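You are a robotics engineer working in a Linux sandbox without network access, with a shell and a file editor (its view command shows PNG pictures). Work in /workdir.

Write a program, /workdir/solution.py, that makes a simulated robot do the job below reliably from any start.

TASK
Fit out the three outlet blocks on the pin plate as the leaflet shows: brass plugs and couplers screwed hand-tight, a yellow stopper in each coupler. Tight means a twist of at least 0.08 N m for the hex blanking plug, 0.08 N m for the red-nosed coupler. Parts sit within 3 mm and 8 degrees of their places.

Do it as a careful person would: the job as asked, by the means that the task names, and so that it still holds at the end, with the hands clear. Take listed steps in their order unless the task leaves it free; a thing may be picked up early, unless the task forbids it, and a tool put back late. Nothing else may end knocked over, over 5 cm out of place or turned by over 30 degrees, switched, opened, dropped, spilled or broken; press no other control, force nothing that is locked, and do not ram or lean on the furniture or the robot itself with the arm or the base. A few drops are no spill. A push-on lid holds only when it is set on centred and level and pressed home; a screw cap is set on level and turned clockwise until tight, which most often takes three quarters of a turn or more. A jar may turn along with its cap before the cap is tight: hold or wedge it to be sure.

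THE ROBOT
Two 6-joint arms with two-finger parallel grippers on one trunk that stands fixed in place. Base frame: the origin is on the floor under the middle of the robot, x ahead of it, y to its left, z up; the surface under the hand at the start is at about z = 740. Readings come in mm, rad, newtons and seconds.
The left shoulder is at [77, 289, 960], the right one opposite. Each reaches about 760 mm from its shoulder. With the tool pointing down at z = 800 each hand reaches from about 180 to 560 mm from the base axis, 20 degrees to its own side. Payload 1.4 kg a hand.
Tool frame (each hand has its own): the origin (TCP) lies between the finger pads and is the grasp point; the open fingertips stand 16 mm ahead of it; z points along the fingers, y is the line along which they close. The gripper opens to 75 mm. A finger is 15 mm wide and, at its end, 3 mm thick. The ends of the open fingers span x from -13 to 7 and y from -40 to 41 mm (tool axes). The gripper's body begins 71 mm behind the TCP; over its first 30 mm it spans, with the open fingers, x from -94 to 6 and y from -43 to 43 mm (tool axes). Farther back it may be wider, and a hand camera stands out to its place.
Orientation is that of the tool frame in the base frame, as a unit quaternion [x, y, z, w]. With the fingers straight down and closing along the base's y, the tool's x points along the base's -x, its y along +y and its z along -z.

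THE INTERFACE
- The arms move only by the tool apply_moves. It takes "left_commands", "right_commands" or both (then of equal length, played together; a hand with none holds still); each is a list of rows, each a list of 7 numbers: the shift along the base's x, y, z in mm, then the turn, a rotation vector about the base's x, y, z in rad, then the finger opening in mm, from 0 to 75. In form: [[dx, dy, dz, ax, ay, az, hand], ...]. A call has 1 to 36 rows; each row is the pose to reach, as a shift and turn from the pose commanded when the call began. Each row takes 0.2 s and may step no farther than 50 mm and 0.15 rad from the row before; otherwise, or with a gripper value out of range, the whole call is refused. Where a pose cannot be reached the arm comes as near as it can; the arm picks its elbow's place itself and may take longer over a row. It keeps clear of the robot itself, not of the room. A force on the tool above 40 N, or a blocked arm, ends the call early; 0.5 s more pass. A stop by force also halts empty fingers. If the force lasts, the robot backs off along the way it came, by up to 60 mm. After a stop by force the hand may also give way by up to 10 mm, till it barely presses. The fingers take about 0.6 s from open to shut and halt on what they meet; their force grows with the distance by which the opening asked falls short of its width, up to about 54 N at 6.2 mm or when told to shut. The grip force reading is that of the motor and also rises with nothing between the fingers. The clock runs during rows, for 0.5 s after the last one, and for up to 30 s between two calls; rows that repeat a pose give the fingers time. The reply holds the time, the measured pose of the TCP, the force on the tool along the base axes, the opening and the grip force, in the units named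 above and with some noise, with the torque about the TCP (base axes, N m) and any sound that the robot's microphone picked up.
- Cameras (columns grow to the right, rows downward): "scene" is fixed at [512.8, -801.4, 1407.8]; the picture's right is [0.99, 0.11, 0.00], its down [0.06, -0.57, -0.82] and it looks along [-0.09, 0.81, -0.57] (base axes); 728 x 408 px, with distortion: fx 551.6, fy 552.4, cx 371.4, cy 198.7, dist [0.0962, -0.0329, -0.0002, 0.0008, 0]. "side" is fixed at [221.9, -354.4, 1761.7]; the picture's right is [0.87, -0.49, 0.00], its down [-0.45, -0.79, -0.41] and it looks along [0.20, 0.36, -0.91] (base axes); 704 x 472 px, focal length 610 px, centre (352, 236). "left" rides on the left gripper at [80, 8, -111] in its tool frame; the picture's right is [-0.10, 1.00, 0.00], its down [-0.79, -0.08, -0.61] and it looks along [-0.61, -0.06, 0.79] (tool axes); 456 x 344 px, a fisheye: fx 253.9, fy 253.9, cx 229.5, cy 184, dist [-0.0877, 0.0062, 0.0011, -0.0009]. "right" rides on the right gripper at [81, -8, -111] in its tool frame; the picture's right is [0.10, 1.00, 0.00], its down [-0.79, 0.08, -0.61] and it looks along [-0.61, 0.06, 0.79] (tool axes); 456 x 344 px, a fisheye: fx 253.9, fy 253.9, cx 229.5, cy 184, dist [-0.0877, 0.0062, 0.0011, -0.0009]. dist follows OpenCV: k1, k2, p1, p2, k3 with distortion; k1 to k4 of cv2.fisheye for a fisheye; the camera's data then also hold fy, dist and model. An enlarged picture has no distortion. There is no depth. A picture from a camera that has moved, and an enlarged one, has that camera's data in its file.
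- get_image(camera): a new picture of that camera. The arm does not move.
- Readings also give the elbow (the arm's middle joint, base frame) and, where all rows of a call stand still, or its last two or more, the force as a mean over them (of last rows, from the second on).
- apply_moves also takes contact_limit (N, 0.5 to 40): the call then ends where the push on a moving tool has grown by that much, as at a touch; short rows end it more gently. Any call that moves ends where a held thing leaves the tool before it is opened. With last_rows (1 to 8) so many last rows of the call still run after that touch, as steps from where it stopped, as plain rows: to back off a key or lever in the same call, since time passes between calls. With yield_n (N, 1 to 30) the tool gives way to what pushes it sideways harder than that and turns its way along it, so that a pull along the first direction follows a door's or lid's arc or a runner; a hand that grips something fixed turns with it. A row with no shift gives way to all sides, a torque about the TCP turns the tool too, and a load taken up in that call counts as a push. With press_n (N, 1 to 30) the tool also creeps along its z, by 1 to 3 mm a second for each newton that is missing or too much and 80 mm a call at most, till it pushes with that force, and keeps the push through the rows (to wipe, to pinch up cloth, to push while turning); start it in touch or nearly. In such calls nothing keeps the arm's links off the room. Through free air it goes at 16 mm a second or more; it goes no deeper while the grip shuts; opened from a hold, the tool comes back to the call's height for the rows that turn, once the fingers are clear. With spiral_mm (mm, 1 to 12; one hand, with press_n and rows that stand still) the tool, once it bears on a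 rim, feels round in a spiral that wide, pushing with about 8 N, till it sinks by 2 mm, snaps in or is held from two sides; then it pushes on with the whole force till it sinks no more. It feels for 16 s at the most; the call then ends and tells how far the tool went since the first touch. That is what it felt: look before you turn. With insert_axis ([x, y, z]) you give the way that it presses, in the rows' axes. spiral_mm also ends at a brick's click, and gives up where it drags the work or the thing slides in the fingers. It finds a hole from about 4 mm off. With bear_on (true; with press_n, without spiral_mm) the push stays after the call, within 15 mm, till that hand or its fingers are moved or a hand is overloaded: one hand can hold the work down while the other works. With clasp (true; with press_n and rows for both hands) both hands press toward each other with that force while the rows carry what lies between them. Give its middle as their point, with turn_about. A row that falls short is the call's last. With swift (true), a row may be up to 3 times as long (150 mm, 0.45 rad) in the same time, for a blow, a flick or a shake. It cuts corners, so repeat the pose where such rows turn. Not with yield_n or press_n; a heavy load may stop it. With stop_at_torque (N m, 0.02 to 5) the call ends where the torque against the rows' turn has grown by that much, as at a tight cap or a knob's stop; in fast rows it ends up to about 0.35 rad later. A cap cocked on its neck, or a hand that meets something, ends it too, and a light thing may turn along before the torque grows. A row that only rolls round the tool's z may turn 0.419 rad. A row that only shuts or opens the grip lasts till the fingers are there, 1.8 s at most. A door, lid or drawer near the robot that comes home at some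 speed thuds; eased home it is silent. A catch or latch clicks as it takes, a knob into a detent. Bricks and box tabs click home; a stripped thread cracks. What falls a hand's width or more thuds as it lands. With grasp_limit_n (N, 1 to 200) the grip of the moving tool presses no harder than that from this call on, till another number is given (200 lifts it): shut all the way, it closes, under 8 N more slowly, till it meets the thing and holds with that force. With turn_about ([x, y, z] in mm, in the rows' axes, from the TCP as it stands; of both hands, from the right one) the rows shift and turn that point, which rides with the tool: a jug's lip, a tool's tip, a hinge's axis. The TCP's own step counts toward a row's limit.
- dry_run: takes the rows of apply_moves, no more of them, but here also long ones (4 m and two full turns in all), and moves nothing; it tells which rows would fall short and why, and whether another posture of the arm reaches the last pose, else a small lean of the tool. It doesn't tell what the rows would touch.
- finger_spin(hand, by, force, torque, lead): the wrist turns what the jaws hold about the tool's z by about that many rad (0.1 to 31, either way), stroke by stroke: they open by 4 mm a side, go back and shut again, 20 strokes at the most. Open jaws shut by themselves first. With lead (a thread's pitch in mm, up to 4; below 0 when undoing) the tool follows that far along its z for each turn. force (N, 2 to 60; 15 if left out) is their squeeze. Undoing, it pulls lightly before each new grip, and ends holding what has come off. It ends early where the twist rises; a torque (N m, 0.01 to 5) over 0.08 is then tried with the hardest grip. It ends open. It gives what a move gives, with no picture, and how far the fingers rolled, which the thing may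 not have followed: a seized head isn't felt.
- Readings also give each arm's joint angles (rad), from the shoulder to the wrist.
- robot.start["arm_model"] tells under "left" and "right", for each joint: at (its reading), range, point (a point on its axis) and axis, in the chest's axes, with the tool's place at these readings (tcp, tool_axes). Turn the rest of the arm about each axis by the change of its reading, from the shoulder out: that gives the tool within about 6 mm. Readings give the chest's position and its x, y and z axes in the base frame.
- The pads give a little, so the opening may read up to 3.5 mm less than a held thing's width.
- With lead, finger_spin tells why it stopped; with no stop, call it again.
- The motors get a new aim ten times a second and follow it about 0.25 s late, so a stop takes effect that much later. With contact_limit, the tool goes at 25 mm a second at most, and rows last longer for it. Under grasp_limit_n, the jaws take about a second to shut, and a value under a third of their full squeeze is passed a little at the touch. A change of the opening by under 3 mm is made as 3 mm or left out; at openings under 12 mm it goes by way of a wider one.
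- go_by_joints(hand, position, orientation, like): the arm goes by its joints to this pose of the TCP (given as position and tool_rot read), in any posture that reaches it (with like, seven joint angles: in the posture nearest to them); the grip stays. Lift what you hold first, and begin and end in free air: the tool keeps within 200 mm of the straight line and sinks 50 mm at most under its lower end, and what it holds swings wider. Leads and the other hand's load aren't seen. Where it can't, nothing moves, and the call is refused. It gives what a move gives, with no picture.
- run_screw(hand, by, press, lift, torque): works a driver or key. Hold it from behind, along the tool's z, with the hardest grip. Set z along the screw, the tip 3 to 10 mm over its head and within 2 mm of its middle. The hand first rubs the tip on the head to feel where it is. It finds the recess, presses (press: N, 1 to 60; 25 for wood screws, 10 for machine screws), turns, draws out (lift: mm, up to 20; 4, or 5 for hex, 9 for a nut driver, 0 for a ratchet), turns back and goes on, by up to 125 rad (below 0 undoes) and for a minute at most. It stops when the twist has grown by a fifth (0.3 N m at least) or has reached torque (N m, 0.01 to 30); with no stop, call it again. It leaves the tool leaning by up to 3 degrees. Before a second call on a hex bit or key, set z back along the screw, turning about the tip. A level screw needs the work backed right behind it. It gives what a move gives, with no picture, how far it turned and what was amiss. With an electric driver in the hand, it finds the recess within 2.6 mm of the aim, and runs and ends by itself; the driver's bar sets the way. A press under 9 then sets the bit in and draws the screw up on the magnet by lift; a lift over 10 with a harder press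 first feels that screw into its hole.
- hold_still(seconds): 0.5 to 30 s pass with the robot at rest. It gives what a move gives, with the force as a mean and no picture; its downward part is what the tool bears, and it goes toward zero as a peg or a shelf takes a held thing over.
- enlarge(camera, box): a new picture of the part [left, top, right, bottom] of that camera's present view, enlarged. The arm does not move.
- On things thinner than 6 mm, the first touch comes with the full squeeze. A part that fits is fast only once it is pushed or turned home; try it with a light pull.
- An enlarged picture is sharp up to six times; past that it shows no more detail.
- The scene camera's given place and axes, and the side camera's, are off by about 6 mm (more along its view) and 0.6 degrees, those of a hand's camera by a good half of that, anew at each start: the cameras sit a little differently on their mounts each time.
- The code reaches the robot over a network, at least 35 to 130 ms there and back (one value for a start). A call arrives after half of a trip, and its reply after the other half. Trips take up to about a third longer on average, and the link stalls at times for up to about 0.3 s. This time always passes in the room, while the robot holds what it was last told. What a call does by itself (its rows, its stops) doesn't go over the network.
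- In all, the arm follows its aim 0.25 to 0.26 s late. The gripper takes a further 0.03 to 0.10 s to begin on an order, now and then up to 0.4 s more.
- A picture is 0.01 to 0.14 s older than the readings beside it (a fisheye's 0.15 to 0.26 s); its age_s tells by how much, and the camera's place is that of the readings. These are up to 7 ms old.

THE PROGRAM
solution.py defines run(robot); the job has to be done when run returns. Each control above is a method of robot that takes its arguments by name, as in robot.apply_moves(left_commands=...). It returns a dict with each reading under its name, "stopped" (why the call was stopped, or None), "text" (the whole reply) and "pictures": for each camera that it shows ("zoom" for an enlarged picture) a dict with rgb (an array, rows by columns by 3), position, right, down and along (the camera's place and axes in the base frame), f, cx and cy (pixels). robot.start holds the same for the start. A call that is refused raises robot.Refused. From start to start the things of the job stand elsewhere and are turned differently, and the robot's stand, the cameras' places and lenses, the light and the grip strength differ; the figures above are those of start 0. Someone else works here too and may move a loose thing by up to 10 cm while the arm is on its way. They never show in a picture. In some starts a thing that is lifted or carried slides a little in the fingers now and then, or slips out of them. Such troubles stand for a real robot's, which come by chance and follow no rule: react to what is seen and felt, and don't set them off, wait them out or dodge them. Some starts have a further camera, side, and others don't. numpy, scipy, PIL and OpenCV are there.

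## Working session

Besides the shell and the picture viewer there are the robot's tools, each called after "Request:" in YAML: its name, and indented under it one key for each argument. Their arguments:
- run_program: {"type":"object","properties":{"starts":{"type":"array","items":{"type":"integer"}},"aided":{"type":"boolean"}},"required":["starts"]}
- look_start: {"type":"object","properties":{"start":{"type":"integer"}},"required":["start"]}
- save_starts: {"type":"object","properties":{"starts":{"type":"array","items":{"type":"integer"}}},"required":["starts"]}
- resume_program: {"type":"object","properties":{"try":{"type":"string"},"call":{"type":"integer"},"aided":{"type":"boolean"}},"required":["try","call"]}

Start 0 reads:
time_s: 0.0
left_position: [316.0, 104.5, 970.8]
left_tool_rot: [0.003, 1.0, -0.003, 0.0]
left_ft_force: [-0.5, 0.1, -0.1]
left_ft_torque: [-0.01, -0.01, -0.01]
left_grip_width: 75.1
left_gripper_force: 0.0
left_joint angles: [0.576, 0.328, 0.0, 1.48, 1.33, 1.564, 0.571]
left_elbow: [148.2, 242.8, 1210.1]
right_position: [251.8, -471.0, 1013.7]
right_tool_rot: [0.003, 1.0, -0.006, -0.001]
right_ft_force: [0.2, -0.6, -0.2]
right_ft_torque: [0.01, 0.0, -0.02]
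right_grip_width: 75.1
right_gripper_force: 0.0
right_joint angles: [-0.621, 0.075, 0.0, 1.614, 1.447, 1.581, -0.614]
right_elbow: [92.0, -323.0, 1222.9]
chest position: [-0.0, -0.1, 960.0]
chest axes: [[1.0, 0.0, 0.0], [0.0, 1.0, 0.0], [0.0, 0.0, 1.0]]
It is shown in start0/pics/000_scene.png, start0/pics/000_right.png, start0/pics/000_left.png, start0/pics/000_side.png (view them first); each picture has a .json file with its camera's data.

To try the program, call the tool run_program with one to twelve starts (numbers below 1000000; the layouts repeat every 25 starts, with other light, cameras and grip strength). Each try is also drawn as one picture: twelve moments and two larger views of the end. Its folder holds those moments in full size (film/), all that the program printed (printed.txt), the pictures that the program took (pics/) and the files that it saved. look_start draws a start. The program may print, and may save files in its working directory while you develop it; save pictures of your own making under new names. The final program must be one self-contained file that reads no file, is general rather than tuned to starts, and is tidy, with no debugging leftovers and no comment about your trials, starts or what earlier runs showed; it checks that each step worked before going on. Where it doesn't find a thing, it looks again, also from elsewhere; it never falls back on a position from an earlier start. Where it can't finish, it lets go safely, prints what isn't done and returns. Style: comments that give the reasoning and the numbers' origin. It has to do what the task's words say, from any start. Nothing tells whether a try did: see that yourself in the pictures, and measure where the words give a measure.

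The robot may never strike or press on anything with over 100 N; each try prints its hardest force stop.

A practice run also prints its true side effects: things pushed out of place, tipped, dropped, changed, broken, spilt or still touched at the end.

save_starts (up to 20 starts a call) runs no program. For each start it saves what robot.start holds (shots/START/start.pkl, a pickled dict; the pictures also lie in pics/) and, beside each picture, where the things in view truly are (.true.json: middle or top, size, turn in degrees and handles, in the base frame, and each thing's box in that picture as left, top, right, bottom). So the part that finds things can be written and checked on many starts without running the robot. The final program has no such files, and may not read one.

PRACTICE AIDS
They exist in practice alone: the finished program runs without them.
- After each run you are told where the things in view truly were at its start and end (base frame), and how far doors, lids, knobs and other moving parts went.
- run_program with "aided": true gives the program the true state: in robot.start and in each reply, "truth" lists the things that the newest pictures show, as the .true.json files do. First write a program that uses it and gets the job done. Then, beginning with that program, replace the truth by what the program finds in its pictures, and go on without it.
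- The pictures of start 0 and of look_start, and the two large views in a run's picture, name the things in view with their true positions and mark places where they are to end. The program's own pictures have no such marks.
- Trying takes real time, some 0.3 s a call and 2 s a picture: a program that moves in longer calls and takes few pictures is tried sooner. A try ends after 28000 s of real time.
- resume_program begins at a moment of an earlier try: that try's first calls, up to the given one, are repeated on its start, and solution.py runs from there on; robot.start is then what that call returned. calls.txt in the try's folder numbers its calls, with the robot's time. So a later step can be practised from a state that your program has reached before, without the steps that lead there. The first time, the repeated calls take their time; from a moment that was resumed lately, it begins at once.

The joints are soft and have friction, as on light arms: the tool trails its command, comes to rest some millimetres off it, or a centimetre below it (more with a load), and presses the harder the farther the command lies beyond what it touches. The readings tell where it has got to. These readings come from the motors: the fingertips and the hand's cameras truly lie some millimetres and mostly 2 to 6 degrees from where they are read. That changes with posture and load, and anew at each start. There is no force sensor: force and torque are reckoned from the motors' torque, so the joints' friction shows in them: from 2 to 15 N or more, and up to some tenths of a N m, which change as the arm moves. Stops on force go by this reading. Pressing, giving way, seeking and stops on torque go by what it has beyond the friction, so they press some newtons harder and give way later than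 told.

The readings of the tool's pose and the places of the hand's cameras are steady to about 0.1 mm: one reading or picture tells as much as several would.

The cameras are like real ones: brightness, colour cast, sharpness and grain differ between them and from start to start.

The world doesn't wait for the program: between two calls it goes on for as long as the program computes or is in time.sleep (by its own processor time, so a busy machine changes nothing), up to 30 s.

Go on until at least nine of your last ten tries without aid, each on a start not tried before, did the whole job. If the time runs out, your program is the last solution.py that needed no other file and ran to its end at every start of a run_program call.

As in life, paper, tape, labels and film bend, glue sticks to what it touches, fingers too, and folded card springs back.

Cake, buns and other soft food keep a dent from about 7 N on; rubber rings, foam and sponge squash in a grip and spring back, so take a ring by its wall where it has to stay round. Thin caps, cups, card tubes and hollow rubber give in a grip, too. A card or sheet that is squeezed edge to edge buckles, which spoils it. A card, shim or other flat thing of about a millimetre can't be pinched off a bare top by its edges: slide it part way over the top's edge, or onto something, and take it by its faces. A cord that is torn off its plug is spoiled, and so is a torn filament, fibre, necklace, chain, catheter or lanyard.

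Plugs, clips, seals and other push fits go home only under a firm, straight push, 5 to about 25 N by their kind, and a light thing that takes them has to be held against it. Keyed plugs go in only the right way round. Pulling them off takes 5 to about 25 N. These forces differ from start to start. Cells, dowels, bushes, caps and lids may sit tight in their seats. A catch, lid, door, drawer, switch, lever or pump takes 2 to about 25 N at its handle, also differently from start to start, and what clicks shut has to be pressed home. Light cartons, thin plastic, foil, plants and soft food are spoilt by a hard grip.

```bash
cd /workdir; ls -laR . | head -50; for f in start0/pics/*.json; do echo $f; cat $f; echo; done; nproc; free -g; python3 -V
```

```text
.:
total 16
drwxr-xr-x  4 agent agent 4096 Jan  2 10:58 .
drwxr-xr-x 22 root  root  4096 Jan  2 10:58 ..
drwxr-xr-x  2 agent agent 4096 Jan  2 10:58 pics
drwxr-xr-x  3 agent agent 4096 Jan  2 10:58 start0

./pics:
total 8
drwxr-xr-x 2 agent agent 4096 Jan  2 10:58 .
drwxr-xr-x 4 agent agent 4096 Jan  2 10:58 ..

./start0:
total 12
drwxr-xr-x 3 agent agent 4096 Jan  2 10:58 .
drwxr-xr-x 4 agent agent 4096 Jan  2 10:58 ..
drwxr-xr-x 2 agent agent 4096 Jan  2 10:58 pics

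./start0/pics:
total 1520
drwxr-xr-x 2 agent agent   4096 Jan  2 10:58 .
drwxr-xr-x 3 agent agent   4096 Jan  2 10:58 ..
-rw-r--r-- 1 agent agent    273 Jan  1  1970 000_left.json
-rw-r--r-- 1 agent agent 257728 Jan  1  1970 000_left.png
-rw-r--r-- 1 agent agent    275 Jan  1  1970 000_right.json
-rw-r--r-- 1 agent agent 277865 Jan  1  1970 000_right.png
-rw-r--r-- 1 agent agent    275 Jan  1  1970 000_scene.json
-rw-r--r-- 1 agent agent 434466 Jan  1  1970 000_scene.png
-rw-r--r-- 1 agent agent    197 Jan  1  1970 000_side.json
-rw-r--r-- 1 agent agent 554638 Jan  1  1970 000_side.png
start0/pics/000_left.json
{"position": [236.1, 113.6, 1081.0], "right": [0.1021, 0.9947, -0.008], "down": [0.7859, -0.0757, 0.6137], "along": [0.6098, -0.069, -0.7896], "f": 253.9, "cx": 229.5, "cy": 184.0, "fy": 253.9, "dist": [-0.0877, 0.0062, 0.0011, -0.0009], "model": "fisheye", "age_s": 0.222}
start0/pics/000_right.json
{"position": [170.7, -476.8, 1124.9], "right": [-0.0909, 0.9958, -0.0125], "down": [0.7878, 0.0796, 0.6107], "along": [0.6091, 0.0457, -0.7918], "f": 253.9, "cx": 229.5, "cy": 184.0, "fy": 253.9, "dist": [-0.0877, 0.0062, 0.0011, -0.0009], "model": "fisheye", "age_s": 0.173}
start0/pics/000_scene.json
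{"position": [512.8, -801.4, 1407.8], "right": [0.9941, 0.1084, 0.0], "down": [0.0623, -0.5712, -0.8185], "along": [-0.0888, 0.8136, -0.5745], "f": 551.6, "cx": 371.4, "cy": 198.7, "fy": 552.4, "dist": [0.0962, -0.0329, -0.0002, 0.0008, 0], "model": "radial", "age_s": 0.079}
start0/pics/000_side.json
{"position": [221.9, -354.4, 1761.7], "right": [0.8691, -0.4947, 0.0], "down": [-0.4504, -0.7913, -0.4136], "along": [0.2046, 0.3594, -0.9105], "f": 610.3, "cx": 352.0, "cy": 236.0, "age_s": 0.104}
2
               total        used        free      shared  buff/cache   available
Mem:               3           0           3           0           0           3
Swap:              0           0           0
Python 3.13.15
```

View /workdir/start0/pics/000_scene.png

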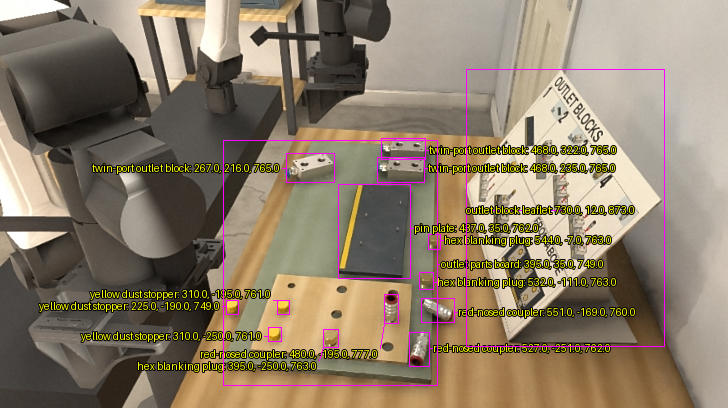

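View /workdir/start0/pics/000_side.png

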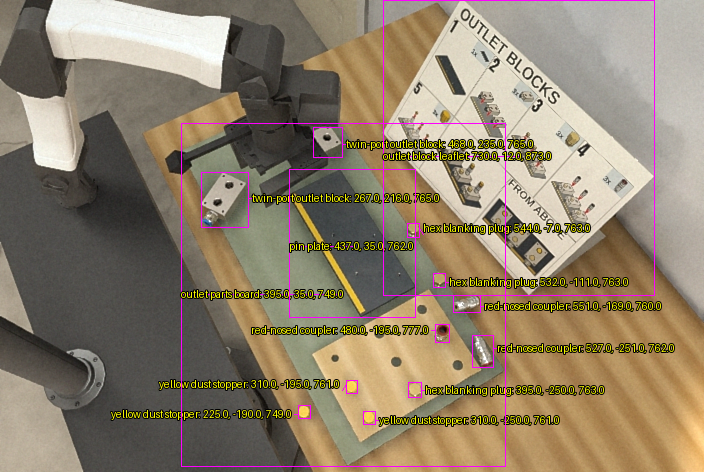

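View /workdir/start0/pics/000_left.png

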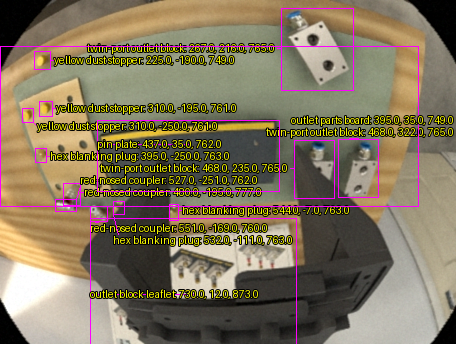

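View /workdir/start0/pics/000_right.png

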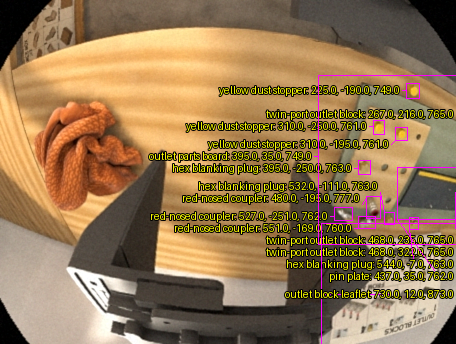

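Request:
save_starts:
  starts: [0,1,2,3,4,5,6,7,8,9,10,11]

```text
shots/0: start.pkl, pics/000_scene.true.json, pics/000_right.true.json, pics/000_left.true.json, pics/000_side.true.json
shots/1: start.pkl, pics/000_scene.true.json, pics/000_right.true.json, pics/000_left.true.json, pics/000_side.true.json
shots/2: start.pkl, pics/000_scene.true.json, pics/000_right.true.json, pics/000_left.true.json, pics/000_side.true.json
shots/3: start.pkl, pics/000_scene.true.json, pics/000_right.true.json, pics/000_left.true.json, pics/000_side.true.json
shots/4: start.pkl, pics/000_scene.true.json, pics/000_right.true.json, pics/000_left.true.json, pics/000_side.true.json
shots/5: start.pkl, pics/000_scene.true.json, pics/000_right.true.json, pics/000_left.true.json, pics/000_side.true.json
shots/6: start.pkl, pics/000_scene.true.json, pics/000_right.true.json, pics/000_left.true.json, pics/000_side.true.json
shots/7: start.pkl, pics/000_scene.true.json, pics/000_right.true.json, pics/000_left.true.json, pics/000_side.true.json
shots/8: start.pkl, pics/000_scene.true.json, pics/000_right.true.json, pics/000_left.true.json, pics/000_side.true.json
shots/9: start.pkl, pics/000_scene.true.json, pics/000_right.true.json, pics/000_left.true.json, pics/000_side.true.json
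shots/10: start.pkl, pics/000_scene.true.json, pics/000_right.true.json, pics/000_left.true.json, pics/000_side.true.json
shots/11: start.pkl, pics/000_scene.true.json, pics/000_right.true.json, pics/000_left.true.json, pics/000_side.true.json
```

Request:
look_start:
  start: 1

```text
time_s: 0.0
left_position: [296.0, 153.5, 970.4]
left_tool_rot: [-0.001, 1.0, -0.004, 0.0]
left_ft_force: [-0.4, 0.1, -0.8]
left_ft_torque: [0.02, -0.01, 0.01]
left_grip_width: 74.9
left_gripper_force: 0.1
left_joint angles: [0.478, 0.164, 0.0, 1.686, 1.288, 1.562, 0.48]
left_elbow: [115.9, 271.0, 1220.0]
right_position: [315.9, -110.0, 970.8]
right_tool_rot: [-0.002, 1.0, 0.0, 0.004]
right_ft_force: [0.0, 0.5, 0.5]
right_ft_torque: [0.0, -0.05, 0.02]
right_grip_width: 74.9
right_gripper_force: 0.0
right_joint angles: [0.567, 0.312, 0.0, 1.497, 1.325, 1.576, 0.565]
right_elbow: [145.0, -246.3, 1211.1]
chest position: [0.2, 0.1, 960.1]
chest axes: [[1.0, 0.0, 0.0], [0.0, 1.0, 0.0], [0.0, 0.0, 1.0]]
pictures: runs/002_start1/pics/000_scene.png, runs/002_start1/pics/000_right.png, runs/002_start1/pics/000_left.png, runs/002_start1/pics/000_side.png
```

```bash
cd /workdir; ls -R shots/0 runs; cat shots/0/pics/000_scene.true.json; python3 -c "
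import pickle
d=pickle.load(open('shots/0/start.pkl','rb'))
for k,v in d.items():
    if k=='pictures':
        for c,p in v.items(): print(c,{a:(b.shape if a=='rgb' else b) for a,b in p.items()})
    else: print(k,v)
"; pip list 2>/dev/null
```

```text
runs:
002_start1

runs/002_start1:
pics

runs/002_start1/pics:
000_left.json
000_left.png
000_right.json
000_right.png
000_scene.json
000_scene.png
000_side.json
000_side.png

shots/0:
pics
start.pkl

shots/0/pics:
000_left.json
000_left.png
000_left.true.json
000_right.json
000_right.png
000_right.true.json
000_scene.json
000_scene.png
000_scene.true.json
000_side.json
000_side.png
000_side.true.json
{"time_s": 0.0, "things": [{"name": "twin-port outlet block", "centre": [468.0, 235.0, 765.0], "size": [100.0, 51.0, 26.0], "yaw": 0.0, "tilt": 0, "foot_top_z": [752.0, 778.0], "box": [377, 157, 424, 182]}, {"name": "yellow dust stopper", "centre": [225.0, -190.0, 749.0], "size": [18.0, 18.0, 19.0], "yaw": -95.0, "tilt": 0, "foot_top_z": [740.0, 759.0], "box": [226, 300, 238, 314]}, {"name": "twin-port outlet block", "centre": [468.0, 322.0, 765.0], "size": [100.0, 51.0, 26.0], "yaw": 0.0, "tilt": 0, "foot_top_z": [752.0, 778.0], "box": [381, 138, 425, 159]}, {"name": "yellow dust stopper", "centre": [310.0, -195.0, 761.0], "size": [18.0, 18.0, 19.0], "yaw": -90.0, "tilt": 0, "foot_top_z": [752.0, 771.0], "box": [277, 300, 289, 314]}, {"name": "twin-port outlet block", "centre": [267.0, 216.0, 765.0], "size": [100.0, 51.0, 26.0], "yaw": 33.0, "tilt": 0, "foot_top_z": [752.0, 778.0], "box": [286, 153, 334, 182]}, {"name": "yellow dust stopper", "centre": [310.0, -250.0, 761.0], "size": [18.0, 18.0, 19.0], "yaw": -90.0, "tilt": 0, "foot_top_z": [752.0, 771.0], "box": [268, 327, 281, 341]}, {"name": "hex blanking plug", "centre":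 [544.0, -7.0, 763.0], "size": [19.0, 22.0, 22.0], "yaw": 80.0, "tilt": 0, "foot_top_z": [752.0, 774.0], "box": [428, 234, 440, 249]}, {"name": "red-nosed coupler", "centre": [551.0, -169.0, 760.0], "size": [20.0, 20.0, 50.0], "yaw": 86.0, "tilt": 118, "foot_top_z": [740.0, 780.0], "box": [421, 298, 454, 322]}, {"name": "hex blanking plug", "centre": [532.0, -111.0, 763.0], "size": [19.0, 22.0, 22.0], "yaw": 153.0, "tilt": 0, "foot_top_z": [752.0, 774.0], "box": [419, 272, 433, 289]}, {"name": "red-nosed coupler", "centre": [480.0, -195.0, 777.0], "size": [20.0, 20.0, 50.0], "yaw": -90.0, "tilt": 0, "foot_top_z": [752.0, 802.0], "box": [384, 294, 398, 323]}, {"name": "hex blanking plug", "centre": [395.0, -250.0, 763.0], "size": [19.0, 22.0, 22.0], "yaw": -90.0, "tilt": 0, "foot_top_z": [752.0, 774.0], "box": [323, 329, 338, 347]}, {"name": "red-nosed coupler", "centre": [527.0, -251.0, 762.0], "size": [20.0, 20.0, 50.0], "yaw": -11.0, "tilt": 91, "foot_top_z": [752.0, 772.0], "box": [409, 332, 429, 366]}, {"name": "outlet parts board", "centre": [395.0, 35.0, 749.0], "size": [660.0, 300.0, 18.0], "yaw": -90.0, "tilt": 0, "foot_top_z": [740.0, 758.0], "box": [223, 140, 437, 385]}, {"name": "pin plate", "centre": [437.0, 35.0, 762.0], "size": [270.0, 110.0, 20.0], "yaw": -90.0, "tilt": 0, "foot_top_z": [752.0, 772.0], "box": [338, 184, 410, 278]}, {"name": "outlet block leaflet", "centre": [730.0, 12.0, 873.0], "size": [420.0, 193.0, 265.0], "yaw": -83.0, "tilt": 0, "foot_top_z": [740.0, 1005.0], "box": [466, 69, 664, 346]}]}stopped None
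text time_s: 0.0
left_position: [316.0, 104.5, 970.8]
left_tool_rot: [0.003, 1.0, -0.003, 0.0]
left_ft_force: [-0.5, 0.1, -0.1]
left_ft_torque: [-0.01, -0.01, -0.01]
left_grip_width: 75.1
left_gripper_force: 0.0
left_joint angles: [0.576, 0.328, 0.0, 1.48, 1.33, 1.564, 0.571]
left_elbow: [148.2, 242.8, 1210.1]
right_position: [251.8, -471.0, 1013.7]
right_tool_rot: [0.003, 1.0, -0.006, -0.001]
right_ft_force: [0.2, -0.6, -0.2]
right_ft_torque: [0.01, 0.0, -0.02]
right_grip_width: 75.1
right_gripper_force: 0.0
right_joint angles: [-0.621, 0.075, 0.0, 1.614, 1.447, 1.581, -0.614]
right_elbow: [92.0, -323.0, 1222.9]
chest position: [-0.0, -0.1, 960.0]
chest axes: [[1.0, 0.0, 0.0], [0.0, 1.0, 0.0], [0.0, 0.0, 1.0]]
time_s 0.0
left_position [316.0, 104.5, 970.8]
left_tool_rot [0.003, 1.0, -0.003, 0.0]
left_ft_force [-0.5, 0.1, -0.1]
left_ft_torque [-0.01, -0.01, -0.01]
left_grip_width 75.1
left_gripper_force 0.0
left_joint angles [0.576, 0.328, 0.0, 1.48, 1.33, 1.564, 0.571]
left_elbow [148.2, 242.8, 1210.1]
right_position [251.8, -471.0, 1013.7]
right_tool_rot [0.003, 1.0, -0.006, -0.001]
right_ft_force [0.2, -0.6, -0.2]
right_ft_torque [0.01, 0.0, -0.02]
right_grip_width 75.1
right_gripper_force 0.0
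right_joint angles [-0.621, 0.075, 0.0, 1.614, 1.447, 1.581, -0.614]
right_elbow [92.0, -323.0, 1222.9]
chest position [-0.0, -0.1, 960.0]
chest axes [[1.0, 0.0, 0.0], [0.0, 1.0, 0.0], [0.0, 0.0, 1.0]]
scene {'position': array([ 512.8, -801.4, 1407.8]), 'right': array([0.9941, 0.1084, 0.    ]), 'down': array([ 0.0623, -0.5712, -0.8185]), 'along': array([-0.0888,  0.8136, -0.5745]), 'f': 551.6, 'cx': 371.4, 'cy': 198.7, 'fy': 552.4, 'dist': array([ 0.0962, -0.0329, -0.0002,  0.0008,  0.    ]), 'model': 'radial', 'age_s': 0.079, 'rgb': (408, 728, 3)}
right {'position': array([ 170.7, -476.8, 1124.9]), 'right': array([-0.0909,  0.9958, -0.0125]), 'down': array([0.7878, 0.0796, 0.6107]), 'along': array([ 0.6091,  0.0457, -0.7918]), 'f': 253.9, 'cx': 229.5, 'cy': 184.0, 'fy': 253.9, 'dist': array([-0.0877,  0.0062,  0.0011, -0.0009]), 'model': 'fisheye', 'age_s': 0.173, 'rgb': (344, 456, 3)}
left {'position': array([ 236.1,  113.6, 1081. ]), 'right': array([ 0.1021,  0.9947, -0.008 ]), 'down': array([ 0.7859, -0.0757,  0.6137]), 'along': array([ 0.6098, -0.069 , -0.7896]), 'f': 253.9, 'cx': 229.5, 'cy': 184.0, 'fy': 253.9, 'dist': array([-0.0877,  0.0062,  0.0011, -0.0009]), 'model': 'fisheye', 'age_s': 0.222, 'rgb': (344, 456, 3)}
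side {'position': array([ 221.9, -354.4, 1761.7]), 'right': array([ 0.8691, -0.4947,  0.    ]), 'down': array([-0.4504, -0.7913, -0.4136]), 'along': array([ 0.2046,  0.3594, -0.9105]), 'f': 610.3, 'cx': 352.0, 'cy': 236.0, 'age_s': 0.104, 'rgb': (472, 704, 3)}
arm_model {'left': {'at': [0.57544, 0.32725, 0.0, 1.48039, 1.32959, 1.56469, 0.57072], 'range': [[-2.58309, 3.01942], [-1.53589, 2.05949], [0.0, 0.0], [0.03491, 3.05433], [-1.53589, 1.53589], [0.03491, 3.10669], [-2.05949, 2.05949]], 'point': [[60.0, 300.0, -40.9], [76.8, 289.1, 0.0], [76.8, 289.1, 0.0], [148.0, 242.9, 250.0], [359.6, 105.6, 250.8], [393.0, 84.0, 177.0], [359.9, 105.2, 141.5]], 'axis': [[0.0, 0.0, -1.0], [0.5442, 0.8389, 0.0], [0.0, 0.0, 0.0], [0.5442, 0.8389, 0.0], [0.5442, 0.8389, 0.0], [0.8389, -0.5442, 0.0044], [-0.0004, 0.0076, 1.0]], 'slides': [False, False, False, False, False, False, False], 'tcp': [315.9, 104.4, 10.5], 'tool_axes': [[-1.0, 0.0048, -0.0004], [0.0048, 1.0, -0.0076], [0.0004, -0.0076, -1.0]]}, 'right': {'at': [-0.62204, 0.07487, 0.0, 1.6146, 1.44601, 1.58127, -0.61523], 'range': [[-2.58309, 3.01942], [-1.53589, 2.05949], [0.0, 0.0], [0.03491, 3.05433], [-1.53589, 1.53589], [0.03491, 3.10669], [-2.05949, 2.05949]], 'point': [[60.0, -300.0, -40.9], [76.3, -311.6, 0.0], [76.3, -311.6, 0.0], [92.3, -323.1, 263.3], [295.8, -469.0, 293.8], [328.2, -492.3, 220.1], [296.1, -469.7, 184.5]], 'axis': [[0.0, 0.0, 1.0], [0.5827, 0.8127, 0.0], [0.0, 0.0, 0.0], [0.5827, 0.8127, 0.0], [0.5827, 0.8127, 0.0], [-0.8127, 0.5827, -0.0061], [-0.0011, -0.012, -0.9999]], 'slides': [False, False, False, False, False, False, False], 'tcp': [252.0, -471.0, 53.6], 'tool_axes': [[-1.0, 0.0069, 0.001], [0.0069, 0.9999, -0.012], [-0.0011, -0.012, -0.9999]]}}
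```

View /workdir/runs/002_start1/pics/000_scene.png

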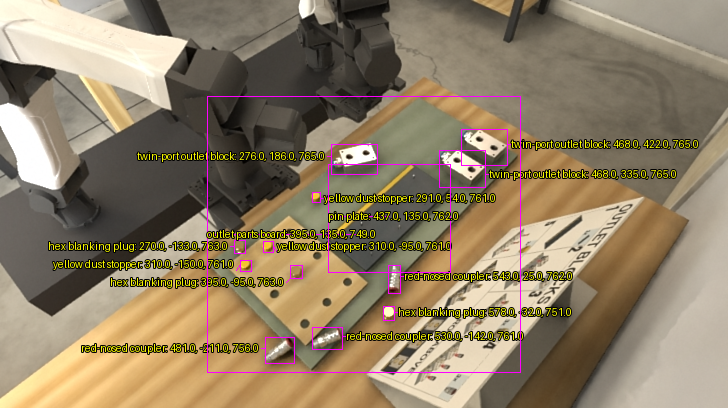

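Request:
save_starts:
  starts: [12,13,14,15,16,17,18,19,20,21,22,23,24]

```text
shots/12: start.pkl, pics/000_scene.true.json, pics/000_right.true.json, pics/000_left.true.json, pics/000_side.true.json
shots/13: start.pkl, pics/000_scene.true.json, pics/000_right.true.json, pics/000_left.true.json, pics/000_side.true.json
shots/14: start.pkl, pics/000_scene.true.json, pics/000_right.true.json, pics/000_left.true.json, pics/000_side.true.json
shots/15: start.pkl, pics/000_scene.true.json, pics/000_right.true.json, pics/000_left.true.json, pics/000_side.true.json
shots/16: start.pkl, pics/000_scene.true.json, pics/000_right.true.json, pics/000_left.true.json, pics/000_side.true.json
shots/17: start.pkl, pics/000_scene.true.json, pics/000_right.true.json, pics/000_left.true.json, pics/000_side.true.json
shots/18: start.pkl, pics/000_scene.true.json, pics/000_right.true.json, pics/000_left.true.json, pics/000_side.true.json
shots/19: start.pkl, pics/000_scene.true.json, pics/000_right.true.json, pics/000_left.true.json, pics/000_side.true.json
shots/20: start.pkl, pics/000_scene.true.json, pics/000_right.true.json, pics/000_left.true.json, pics/000_side.true.json
shots/21: start.pkl, pics/000_scene.true.json, pics/000_right.true.json, pics/000_left.true.json, pics/000_side.true.json
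shots/22: start.pkl, pics/000_scene.true.json, pics/000_right.true.json, pics/000_left.true.json, pics/000_side.true.json
shots/23: start.pkl, pics/000_scene.true.json, pics/000_right.true.json, pics/000_left.true.json, pics/000_side.true.json
shots/24: start.pkl, pics/000_scene.true.json, pics/000_right.true.json, pics/000_left.true.json, pics/000_side.true.json
```

```bash
cd /workdir; mkdir -p dev; cat > dev/tab.py <<'E'
import json,glob,pickle,sys
for s in range(25):
    T={}
    for f in glob.glob(f'shots/{s}/pics/*.true.json'):
        for t in json.load(open(f))['things']:
            T[(t['name'],tuple(t['centre']))]=t
    d=pickle.load(open(f'shots/{s}/start.pkl','rb'))
    print('==',s,list(d['pictures']),d['pictures']['scene']['position'],d['left_position'],d['right_position'],d['chest position'])
    by={}
    for k in sorted(T):
        t=T[k]; by.setdefault(t['name'],[]).append('(%d,%d,%d y%d t%d)'%(*t['centre'],t['yaw'],t['tilt']))
    for n,v in by.items(): print('   ',n[:12],' '.join(v))
E
python3 dev/tab.py
```

```text
== 0 ['scene', 'right', 'left', 'side'] [ 512.8 -801.4 1407.8] [316.0, 104.5, 970.8] [251.8, -471.0, 1013.7] [-0.0, -0.1, 960.0]
    hex blanking (395,-250,763 y-90 t0) (532,-111,763 y153 t0) (544,-7,763 y80 t0)
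    outlet block (730,12,873 y-83 t0)
    outlet parts (395,35,749 y-90 t0)
    pin plate (437,35,762 y-90 t0)
    red-nosed co (480,-195,777 y-90 t0) (527,-251,762 y-11 t91) (551,-169,760 y86 t118)
    twin-port ou (267,216,765 y33 t0) (468,235,765 y0 t0) (468,322,765 y0 t0)
    yellow dust  (225,-190,749 y-95 t0) (310,-250,761 y-90 t0) (310,-195,761 y-90 t0)
== 1 ['scene', 'right', 'left', 'side'] [ 776.4 -282.1 1554.7] [296.0, 153.5, 970.4] [315.9, -110.0, 970.8] [0.2, 0.1, 960.1]
    hex blanking (270,-133,763 y-83 t0) (395,-95,763 y-90 t0) (578,-32,751 y86 t0)
    outlet parts (395,135,749 y-90 t0)
    pin plate (437,135,762 y-90 t0)
    red-nosed co (481,-211,756 y166 t69) (530,-142,761 y157 t89) (543,25,762 y35 t90)
    twin-port ou (276,186,765 y60 t0) (468,335,765 y0 t0) (468,422,765 y0 t0)
    yellow dust  (291,54,761 y41 t0) (310,-150,761 y-90 t0) (310,-95,761 y-90 t0)
== 2 ['scene', 'right', 'left', 'side'] [ 191.6 -478.8 1567.2] [342.7, 195.6, 969.9] [266.9, -70.4, 1012.6] [-0.1, -0.1, 960.0]
    hex blanking (274,51,763 y-149 t0) (525,-58,763 y106 t0) (565,-2,749 y-172 t90)
    outlet block (732,89,873 y-88 t0)
    outlet parts (395,85,749 y-90 t0)
    pin plate (437,85,762 y-90 t0)
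    red-nosed co (479,-146,777 y73 t0) (514,-237,761 y-80 t89) (578,79,750 y79 t91)
    twin-port ou (261,141,765 y-166 t0) (468,285,765 y0 t0) (468,372,765 y0 t0)
    yellow dust  (300,-58,761 y-165 t0) (310,-200,761 y-90 t0) (320,20,761 y159 t0)
== 3 ['scene', 'right', 'left', 'side'] [ 650.9 -588.9 1503.9] [272.1, 32.0, 970.8] [289.1, -267.2, 1033.2] [-0.0, 0.0, 960.0]
    hex blanking (395,-350,763 y-90 t0) (396,-239,763 y113 t0) (543,-127,763 y-178 t0)
    outlet parts (395,-65,749 y-90 t0)
    pin plate (437,-65,762 y-90 t0)
    red-nosed co (233,-351,757 y-131 t109) (531,-197,762 y-28 t91) (573,-268,749 y-128 t89)
    twin-port ou (289,244,765 y-146 t0) (468,135,765 y0 t0) (468,222,765 y0 t0)
    yellow dust  (228,-297,749 y27 t0) (255,-239,761 y-118 t0) (310,-350,761 y-90 t0)
== 4 ['scene', 'right', 'left', 'side'] [ 321.1 -837.2 1375.7] [260.3, 85.2, 996.7] [340.6, -197.1, 969.5] [-0.1, -0.1, 960.0]
    hex blanking (445,-295,763 y-90 t0) (518,-386,763 y27 t0) (570,-104,763 y28 t0)
    outlet parts (445,-65,749 y-90 t0)
    pin plate (487,-65,762 y-90 t0)
    red-nosed co (583,-325,762 y162 t91) (607,-388,758 y110 t111) (608,-192,757 y107 t110)
    twin-port ou (353,126,765 y-94 t0) (518,135,765 y0 t0) (518,222,765 y0 t0)
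    yellow dust  (285,-249,749 y-79 t0) (348,-165,761 y139 t0) (360,-350,761 y-90 t0)
== 5 ['scene', 'right', 'left', 'side'] [ 220.8  725.4 1453.1] [274.0, 187.6, 1015.8] [286.1, -429.4, 968.0] [0.1, 0.2, 959.9]
    hex blanking (445,-40,763 y-90 t0) (626,-171,749 y-97 t90) (627,69,751 y33 t0)
    outlet parts (445,135,749 y-90 t0)
    pin plate (487,135,762 y-90 t0)
    red-nosed co (311,-105,762 y23 t91) (593,28,762 y25 t90) (618,-102,750 y-151 t91)
    twin-port ou (315,278,765 y21 t0) (518,335,765 y0 t0) (518,422,765 y0 t0)
    yellow dust  (355,-2,761 y-103 t0) (360,-150,761 y-90 t0) (404,76,761 y108 t0)
== 6 ['scene', 'right', 'left', 'side'] [ 335.4 -617.7 1579.8] [287.5, 170.5, 1004.9] [285.3, -429.6, 968.0] [0.0, -0.1, 959.9]
    hex blanking (265,48,749 y-84 t90) (570,-5,763 y92 t0) (609,-20,751 y80 t0)
    outlet parts (445,85,749 y-90 t0)
    pin plate (487,85,762 y-90 t0)
    red-nosed co (553,-241,762 y89 t91) (582,46,762 y-155 t91) (591,-98,762 y60 t90)
    twin-port ou (392,353,765 y15 t0) (518,285,765 y0 t0) (518,372,765 y0 t0)
    yellow dust  (343,-34,761 y98 t0) (360,-200,761 y-90 t0) (384,-7,761 y-170 t0)
== 7 ['scene', 'right', 'left', 'side'] [ 664.2 -782.9 1348. ] [317.6, 103.8, 970.7] [240.1, -487.9, 1008.3] [-0.0, -0.2, 959.8]
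    hex blanking (539,-240,763 y-138 t0) (543,-311,763 y-150 t0) (587,-196,751 y108 t180)
    outlet parts (395,-15,749 y-90 t0)
    pin plate (437,-15,762 y-90 t0)
    red-nosed co (480,-300,777 y-90 t0) (551,-138,760 y94 t118) (575,-26,750 y114 t91)
    twin-port ou (303,281,765 y86 t0) (468,185,765 y0 t0) (468,272,765 y0 t0)
    yellow dust  (264,-204,761 y162 t0) (265,-135,761 y-1 t0) (310,-300,761 y-90 t0)
== 8 ['scene', 'right', 'left', 'side'] [  287.6 -1018.4  1525.6] [312.5, 242.7, 969.6] [267.1, -50.5, 971.0] [0.1, -0.2, 959.9]
    hex blanking (345,-200,763 y-90 t0) (345,-90,763 y-90 t0) (489,-121,763 y37 t0)
    outlet block (682,49,873 y-96 t0)
    outlet parts (345,85,749 y-90 t0)
    pin plate (387,85,762 y-90 t0)
    red-nosed co (446,-281,749 y94 t89) (482,73,762 y-167 t91) (523,91,750 y31 t91)
    twin-port ou (205,289,765 y171 t0) (418,285,765 y0 t0) (418,372,765 y0 t0)
    yellow dust  (215,9,761 y163 t0) (216,-40,761 y-75 t0) (260,-200,761 y-90 t0)
== 9 ['scene', 'right', 'left', 'side'] [ 556.1 -583.1 1634.3] [316.5, 103.1, 970.5] [248.7, -479.6, 968.9] [-0.2, 0.0, 960.1]
    hex blanking (445,-195,763 y-90 t0) (529,-307,751 y-63 t0) (611,-146,751 y-174 t0)
    outlet parts (445,35,749 y-90 t0)
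    pin plate (487,35,762 y-90 t0)
    red-nosed co (574,-201,762 y179 t91) (609,-298,756 y-104 t68) (627,-35,750 y38 t90)
    twin-port ou (336,49,765 y99 t0) (518,235,765 y0 t0) (518,322,765 y0 t0)
    yellow dust  (307,-130,761 y141 t0) (314,-186,761 y-81 t0) (360,-250,761 y-90 t0)
== 10 ['scene', 'right', 'left', 'side'] [ 587.7 -605.9 1559.5] [366.9, 224.1, 970.2] [289.4, -417.9, 967.6] [-0.0, 0.1, 960.1]
    hex blanking (255,-142,751 y167 t180) (568,-17,763 y83 t0) (613,-56,751 y-127 t0)
    outlet block (766,102,873 y-87 t0)
    outlet parts (445,135,749 y-90 t0)
    pin plate (487,135,762 y-90 t0)
    red-nosed co (627,-140,749 y46 t89) (630,37,749 y170 t89) (631,88,749 y-156 t89)
    twin-port ou (318,295,765 y116 t0) (518,335,765 y0 t0) (518,422,765 y0 t0)
    yellow dust  (334,2,761 y-55 t0) (360,-150,761 y-90 t0) (364,42,761 y-130 t0)
== 11 ['scene', 'right', 'left', 'side'] [ 804.6 -857.4 1601.9] [345.9, 187.5, 970.0] [311.8, -117.3, 970.6] [-0.0, 0.0, 959.9]
    hex blanking (282,-168,751 y90 t0) (445,-145,763 y-90 t0) (575,-22,763 y166 t0)
    outlet parts (445,85,749 y-90 t0)
    pin plate (487,85,762 y-90 t0)
    red-nosed co (579,-84,762 y-5 t91) (611,-214,750 y-8 t90) (625,-75,750 y-66 t91)
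    twin-port ou (324,385,765 y90 t0) (518,285,765 y0 t0) (518,372,765 y0 t0)
    yellow dust  (276,-122,749 y-125 t0) (354,-17,761 y71 t0) (360,-200,761 y-90 t0)
== 12 ['scene', 'right', 'left', 'side'] [ 159.2 -583.  1654.9] [270.8, 40.6, 970.8] [304.8, -301.4, 969.4] [0.1, 0.1, 960.1]
    hex blanking (495,-410,751 y-33 t0) (523,-204,763 y102 t0) (555,-260,752 y-106 t5)
    outlet parts (395,-65,749 y-90 t0)
    pin plate (437,-65,762 y-90 t0)
    red-nosed co (544,-409,756 y-176 t67) (557,-307,757 y49 t109) (572,-210,750 y148 t91)
    twin-port ou (345,197,765 y173 t0) (468,135,765 y0 t0) (468,222,765 y0 t0)
    yellow dust  (250,-239,761 y119 t0) (277,-176,761 y20 t0) (310,-350,761 y-90 t0)
== 13 ['scene', 'right', 'left', 'side'] [ 264.3  788.2 1415.5] [307.3, 126.9, 997.2] [313.6, -111.2, 969.9] [-0.0, 0.1, 960.0]
    hex blanking (208,-233,751 y122 t180) (541,60,763 y171 t0) (575,-158,751 y162 t0)
    outlet parts (395,85,749 y-90 t0)
    pin plate (437,85,762 y-90 t0)
    red-nosed co (477,-279,749 y88 t89) (533,-156,762 y169 t91) (572,-68,749 y-123 t89)
    twin-port ou (261,388,765 y36 t0) (468,285,765 y0 t0) (468,372,765 y0 t0)
    yellow dust  (267,-139,761 y140 t0) (310,-200,761 y-90 t0) (339,-26,761 y-134 t0)
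== 14 ['scene', 'right', 'left', 'side'] [  60.3  701.2 1394. ] [307.5, 125.9, 970.5] [272.3, -450.5, 968.4] [0.1, -0.0, 960.0]
    hex blanking (283,-194,751 y-38 t0) (572,31,763 y30 t0) (607,-64,751 y-112 t0)
    outlet parts (445,85,749 y-90 t0)
    pin plate (487,85,762 y-90 t0)
    red-nosed co (444,-201,777 y-113 t0) (580,-126,762 y-19 t91) (624,-154,750 y-143 t90)
    twin-port ou (327,31,765 y103 t0) (518,285,765 y0 t0) (518,372,765 y0 t0)
    yellow dust  (297,-120,761 y-81 t0) (360,-200,761 y-90 t0) (401,7,761 y36 t0)
== 15 ['scene', 'right', 'left', 'side'] [ 603.6 -662.7 1453.2] [265.2, 68.3, 970.2] [340.8, -198.9, 970.1] [0.1, -0.1, 960.1]
    hex blanking (395,-195,763 y-90 t0) (462,-288,763 y-87 t0) (571,-77,751 y176 t0)
    outlet parts (395,35,749 y-90 t0)
    pin plate (437,35,762 y-90 t0)
    red-nosed co (553,-312,749 y-67 t89) (570,-4,750 y140 t91) (576,-219,750 y-116 t91)
    twin-port ou (306,222,765 y109 t0) (468,235,765 y0 t0) (468,322,765 y0 t0)
    yellow dust  (271,-101,761 y146 t0) (310,-250,761 y-90 t0) (310,-195,761 y-90 t0)
== 16 ['scene', 'right', 'left', 'side'] [ 604.   576.9 1401. ] [269.5, 47.6, 970.4] [328.2, -218.3, 997.3] [0.1, 0.0, 960.0]
    hex blanking (181,-352,749 y96 t90) (345,-245,763 y-90 t0) (512,-144,751 y123 t0)
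    outlet block (672,-36,873 y-90 t0)
    outlet parts (345,-15,749 y-90 t0)
    pin plate (387,-15,762 y-90 t0)
    red-nosed co (430,-300,777 y-90 t0) (482,-274,762 y-19 t91) (525,-62,749 y16 t89)
    twin-port ou (190,152,764 y104 t19) (418,185,765 y0 t0) (418,272,765 y0 t0)
    yellow dust  (175,-199,749 y101 t0) (260,-300,761 y-90 t0) (266,-82,761 y30 t0)
== 17 ['scene', 'right', 'left', 'side'] [ 725.3 -519.1 1479.7] [270.4, 42.7, 970.2] [314.4, -236.9, 1006.4] [0.0, 0.1, 960.0]
    hex blanking (271,-82,763 y-118 t0) (556,-126,751 y3 t0) (580,-248,751 y70 t0)
    outlet block (710,-119,873 y-91 t0)
    outlet parts (395,-65,749 y-90 t0)
    pin plate (437,-65,762 y-90 t0)
    red-nosed co (204,-296,749 y154 t89) (519,-176,762 y-126 t91) (534,-259,761 y145 t89)
    twin-port ou (254,89,765 y0 t0) (468,135,765 y0 t0) (468,222,765 y0 t0)
    yellow dust  (212,-156,749 y87 t90) (310,-350,761 y-90 t0) (317,-173,761 y-3 t0)
== 18 ['scene', 'right', 'left', 'side'] [ 137.3 -580.3 1477.4] [276.5, 187.6, 1011.5] [257.8, -88.8, 1010.3] [0.0, 0.1, 959.8]
    hex blanking (445,-90,763 y-90 t0) (558,-265,749 y-3 t90) (570,-122,763 y-76 t0)
    outlet parts (445,85,749 y-90 t0)
    pin plate (487,85,762 y-90 t0)
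    red-nosed co (573,73,762 y-118 t91) (605,-201,758 y79 t113) (630,16,750 y-56 t91)
    twin-port ou (302,304,765 y-149 t0) (518,285,765 y0 t0) (518,372,765 y0 t0)
    yellow dust  (257,-120,749 y-91 t90) (338,-1,761 y-63 t0) (360,-200,761 y-90 t0)
== 19 ['scene', 'right', 'left', 'side'] [ 399.2 -583.3 1543.5] [294.9, 156.1, 969.7] [311.2, -112.5, 969.5] [-0.0, -0.0, 959.8]
    hex blanking (450,-305,751 y147 t0) (520,-32,751 y52 t0) (525,-193,751 y-77 t0)
    outlet block (664,-9,873 y-94 t0)
    outlet parts (345,35,749 y-90 t0)
    pin plate (387,35,762 y-90 t0)
    red-nosed co (182,-261,757 y-53 t107) (471,-76,762 y-62 t91) (476,-129,761 y165 t89)
    twin-port ou (216,49,765 y-2 t0) (418,235,765 y0 t0) (418,322,765 y0 t0)
    yellow dust  (209,-41,761 y-149 t0) (211,-195,761 y180 t0) (260,-250,761 y-90 t0)
== 20 ['scene', 'right', 'left', 'side'] [-109.7 -943.  1522.8] [297.7, 152.4, 969.9] [319.0, -100.7, 970.1] [0.0, 0.2, 959.9]
    hex blanking (275,-284,763 y9 t0) (505,-133,751 y-116 t0) (529,-69,751 y139 t0)
    outlet block (685,26,873 y-90 t0)
    outlet parts (345,35,749 y-90 t0)
    pin plate (387,35,762 y-90 t0)
    red-nosed co (209,-233,762 y-11 t91) (521,2,750 y35 t91) (530,-222,750 y-161 t91)
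    twin-port ou (221,66,765 y-151 t0) (418,235,765 y0 t0) (418,322,765 y0 t0)
    yellow dust  (215,-128,761 y147 t0) (252,-51,761 y-115 t0) (260,-250,761 y-90 t0)
== 21 ['scene', 'right', 'left', 'side'] [ 101.5 -672.4 1535.3] [263.2, 68.3, 970.6] [320.9, -228.7, 969.9] [0.1, -0.0, 960.0]
    hex blanking (264,-340,763 y-59 t0) (395,-295,763 y-90 t0) (570,-115,751 y-89 t0)
    outlet block (717,-164,873 y-90 t0)
    outlet parts (395,-65,749 y-90 t0)
    pin plate (437,-65,762 y-90 t0)
    red-nosed co (498,-389,761 y87 t89) (560,-154,750 y-5 t91) (564,-63,755 y-106 t71)
    twin-port ou (283,25,765 y178 t0) (468,135,765 y0 t0) (468,222,765 y0 t0)
    yellow dust  (226,-288,749 y-13 t0) (272,-229,761 y24 t0) (310,-350,761 y-90 t0)
== 22 ['scene', 'right', 'left', 'side'] [ 656.9 -923.8 1623.7] [295.6, 154.8, 969.9] [293.1, -154.1, 969.5] [0.1, 0.0, 959.8]
    hex blanking (280,-287,763 y-9 t0) (517,-163,751 y-149 t0) (547,-110,751 y-42 t180)
    outlet block (685,37,873 y-88 t0)
    outlet parts (345,35,749 y-90 t0)
    pin plate (387,35,762 y-90 t0)
    red-nosed co (456,-323,749 y-89 t89) (470,-158,762 y176 t91) (488,-35,761 y156 t89)
    twin-port ou (224,146,765 y-80 t0) (418,235,765 y0 t0) (418,322,765 y0 t0)
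    yellow dust  (217,-173,761 y-93 t0) (260,-250,761 y-90 t0) (291,-24,761 y-149 t0)
== 23 ['scene', 'right', 'left', 'side'] [ 425.  -567.1 1642.9] [304.7, 139.1, 970.4] [274.5, -446.8, 1021.1] [-0.1, 0.1, 959.9]
    hex blanking (395,-200,763 y-90 t0) (533,-177,763 y61 t0) (561,-121,751 y-98 t0)
    outlet block (715,58,873 y-91 t0)
    outlet parts (395,85,749 y-90 t0)
    pin plate (437,85,762 y-90 t0)
    red-nosed co (526,118,761 y56 t89) (539,-47,761 y146 t89) (563,64,755 y56 t102)
    twin-port ou (303,227,765 y-80 t0) (468,285,765 y0 t0) (468,372,765 y0 t0)
    yellow dust  (229,-73,749 y54 t0) (275,19,761 y90 t0) (310,-200,761 y-90 t0)
== 24 ['scene', 'right', 'left', 'side'] [-147.  -894.  1488.3] [309.7, 121.3, 970.3] [311.6, -119.5, 970.3] [-0.0, -0.0, 960.0]
    hex blanking (345,-300,763 y-90 t0) (491,-137,763 y-13 t0) (492,-246,763 y-86 t0)
    outlet block (676,-18,873 y-94 t0)
    outlet parts (345,-15,749 y-90 t0)
    pin plate (387,-15,762 y-90 t0)
    red-nosed co (180,-253,749 y1 t89) (430,-190,777 y-90 t0) (534,-51,749 y138 t89)
    twin-port ou (218,165,765 y163 t0) (418,185,765 y0 t0) (418,272,765 y0 t0)
    yellow dust  (260,-300,761 y-90 t0) (284,-139,761 y178 t0) (288,-87,761 y-158 t0)
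```

```bash
cd /workdir; cat > solution.py <<'E'
import numpy as np
def run(robot):
    r=robot.enlarge(camera='side', box=[380,0,660,300])
    print(r['text'])
    print({k:v for k,v in r['pictures']['zoom'].items() if k!='rgb'}, r['pictures']['zoom']['rgb'].shape)
    robot.enlarge(camera='side', box=[430,20,550,120])
    robot.enlarge(camera='side', box=[480,70,600,170])
    robot.enlarge(camera='side', box=[530,130,650,230])
    robot.enlarge(camera='side', box=[390,90,510,210])
    robot.enlarge(camera='side', box=[460,170,580,290])
    robot.enlarge(camera='side', box=[180,160,300,240])
    robot.enlarge(camera='side', box=[400,260,520,380])
    robot.enlarge(camera='side', box=[290,340,410,440])
    robot.enlarge(camera='side', box=[280,180,420,320])
    robot.enlarge(camera='scene', box=[370,280,470,370])
    robot.enlarge(camera='scene', box=[260,280,360,360])
    robot.enlarge(camera='scene', box=[270,135,350,195])
    robot.enlarge(camera='scene', box=[320,180,440,280])
    r=robot.enlarge(camera='left', box=[270,0,370,100])
    print({k:v for k,v in r['pictures']['zoom'].items() if k!='rgb'}, r['pictures']['zoom']['rgb'].shape)
    print(r.keys())
E
```

```text
(no output)
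```

Request:
run_program:
  starts: [0]
  aided: true

```text
start 0: the program ran to its end; ended at 1 s after 15 calls; force stops 0; side effects: none; picture: runs/004_start0/film.png
truly, at the start (base frame, mm): twin-port outlet block middle [468.0, 235.0, 765.0], turned 0.0 degrees; yellow dust stopper middle [225.0, -190.0, 749.0], turned -95.0 degrees; twin-port outlet block middle [468.0, 322.0, 765.0], turned 0.0 degrees; yellow dust stopper middle [310.0, -195.0, 761.0], turned -90.0 degrees; twin-port outlet block middle [267.0, 216.0, 765.0], turned 33.0 degrees; yellow dust stopper middle [310.0, -250.0, 761.0], turned -90.0 degrees; hex blanking plug middle [544.0, -7.0, 763.0], turned 80.0 degrees; red-nosed coupler middle [551.0, -169.0, 760.0], turned 86.0 degrees; hex blanking plug middle [532.0, -111.0, 763.0], turned 153.0 degrees; red-nosed coupler middle [480.0, -195.0, 777.0], turned -90.0 degrees; hex blanking plug middle [395.0, -250.0, 763.0], turned -90.0 degrees; red-nosed coupler middle [527.0, -251.0, 762.0], turned -11.0 degrees; outlet parts board middle [395.0, 35.0, 749.0], turned -90.0 degrees; pin plate middle [437.0, 35.0, 762.0], turned -90.0 degrees; outlet block leaflet middle [730.0, 12.0, 873.0], turned -83.0 degrees
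truly, at the end (base frame, mm): twin-port outlet block middle [468.0, 235.0, 765.0], turned 0.0 degrees; yellow dust stopper middle [225.0, -190.0, 749.0], turned -95.0 degrees; twin-port outlet block middle [468.0, 322.0, 765.0], turned 0.0 degrees; yellow dust stopper middle [310.0, -195.0, 761.0], turned -90.0 degrees; twin-port outlet block middle [267.0, 216.0, 765.0], turned 33.0 degrees; yellow dust stopper middle [310.0, -250.0, 761.0], turned -90.0 degrees; hex blanking plug middle [544.0, -7.0, 763.0], turned 80.0 degrees; red-nosed coupler middle [551.0, -169.0, 760.0], turned 86.0 degrees; hex blanking plug middle [532.0, -111.0, 763.0], turned 153.0 degrees; red-nosed coupler middle [480.0, -195.0, 777.0], turned -90.0 degrees; hex blanking plug middle [395.0, -250.0, 763.0], turned -90.0 degrees; red-nosed coupler middle [527.0, -251.0, 762.0], turned -11.0 degrees; outlet parts board middle [395.0, 35.0, 749.0], turned -90.0 degrees; pin plate middle [437.0, 35.0, 762.0], turned -90.0 degrees; outlet block leaflet middle [730.0, 12.0, 873.0], turned -83.0 degrees
1.57 times; it has an f, cx and cy of its own
{'position': array([ 221.9, -354.4, 1761.7]), 'right': array([ 0.8691, -0.4947,  0.    ]), 'down': array([-0.4504, -0.7913, -0.4136]), 'along': array([ 0.2046,  0.3594, -0.9105]), 'f': 960.2, 'cx': 150.2, 'cy': 371.3, 'age_s': 0.084} (472, 704, 3)
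{'position': array([ 236.2,  113.7, 1081. ]), 'right': array([ 0.1019,  0.9947, -0.0082]), 'down': array([ 0.7859, -0.0755,  0.6137]), 'along': array([ 0.6098, -0.069 , -0.7896]), 'f': 528.5, 'cx': -61.8, 'cy': 641.3, 'age_s': 0.226} (456, 456, 3)
dict_keys(['stopped', 'text', '2.08 times; it has an f, cx and cy of its own', 'truth', 'pictures'])
```

```bash
cd /workdir; ls runs/004_start0 runs/004_start0/*; cat runs/004_start0/calls.txt; cat runs/004_start0/pics/001*.json
```

```text
runs/004_start0/calls.txt
runs/004_start0/film.png
runs/004_start0/printed.txt
runs/004_start0/solution.py

runs/004_start0:
calls.txt
film
film.png
pics
printed.txt
solution.py

runs/004_start0/film:
00_0s.png
01_0s.png
02_0s.png
03_0s.png
04_0s.png
05_0s.png
06_1s.png
07_1s.png
08_1s.png
09_1s.png
10_1s.png
11_1s.png

runs/004_start0/pics:
000_left.json
000_left.png
000_right.json
000_right.png
000_scene.json
000_scene.png
000_side.json
000_side.png
001_zoom.json
001_zoom.png
002_zoom.json
002_zoom.png
003_zoom.json
003_zoom.png
004_zoom.json
004_zoom.png
005_zoom.json
005_zoom.png
006_zoom.json
006_zoom.png
007_zoom.json
007_zoom.png
008_zoom.json
008_zoom.png
009_zoom.json
009_zoom.png
010_zoom.json
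010_zoom.png
011_zoom.json
011_zoom.png
012_zoom.json
012_zoom.png
013_zoom.json
013_zoom.png
014_zoom.json
014_zoom.png
015_zoom.json
015_zoom.png
1 0.2 s enlarge
2 0.3 s enlarge
3 0.4 s enlarge
4 0.5 s enlarge
5 0.6 s enlarge
6 0.7 s enlarge
7 0.8 s enlarge
8 0.9 s enlarge
9 0.9 s enlarge
10 1.0 s enlarge
11 1.1 s enlarge
12 1.2 s enlarge
13 1.3 s enlarge
14 1.4 s enlarge
15 1.4 s enlarge
{"position": [221.9, -354.4, 1761.7], "right": [0.8691, -0.4947, 0.0], "down": [-0.4504, -0.7913, -0.4136], "along": [0.2046, 0.3594, -0.9105], "f": 960.2, "cx": 150.2, "cy": 371.3, "age_s": 0.084}
```

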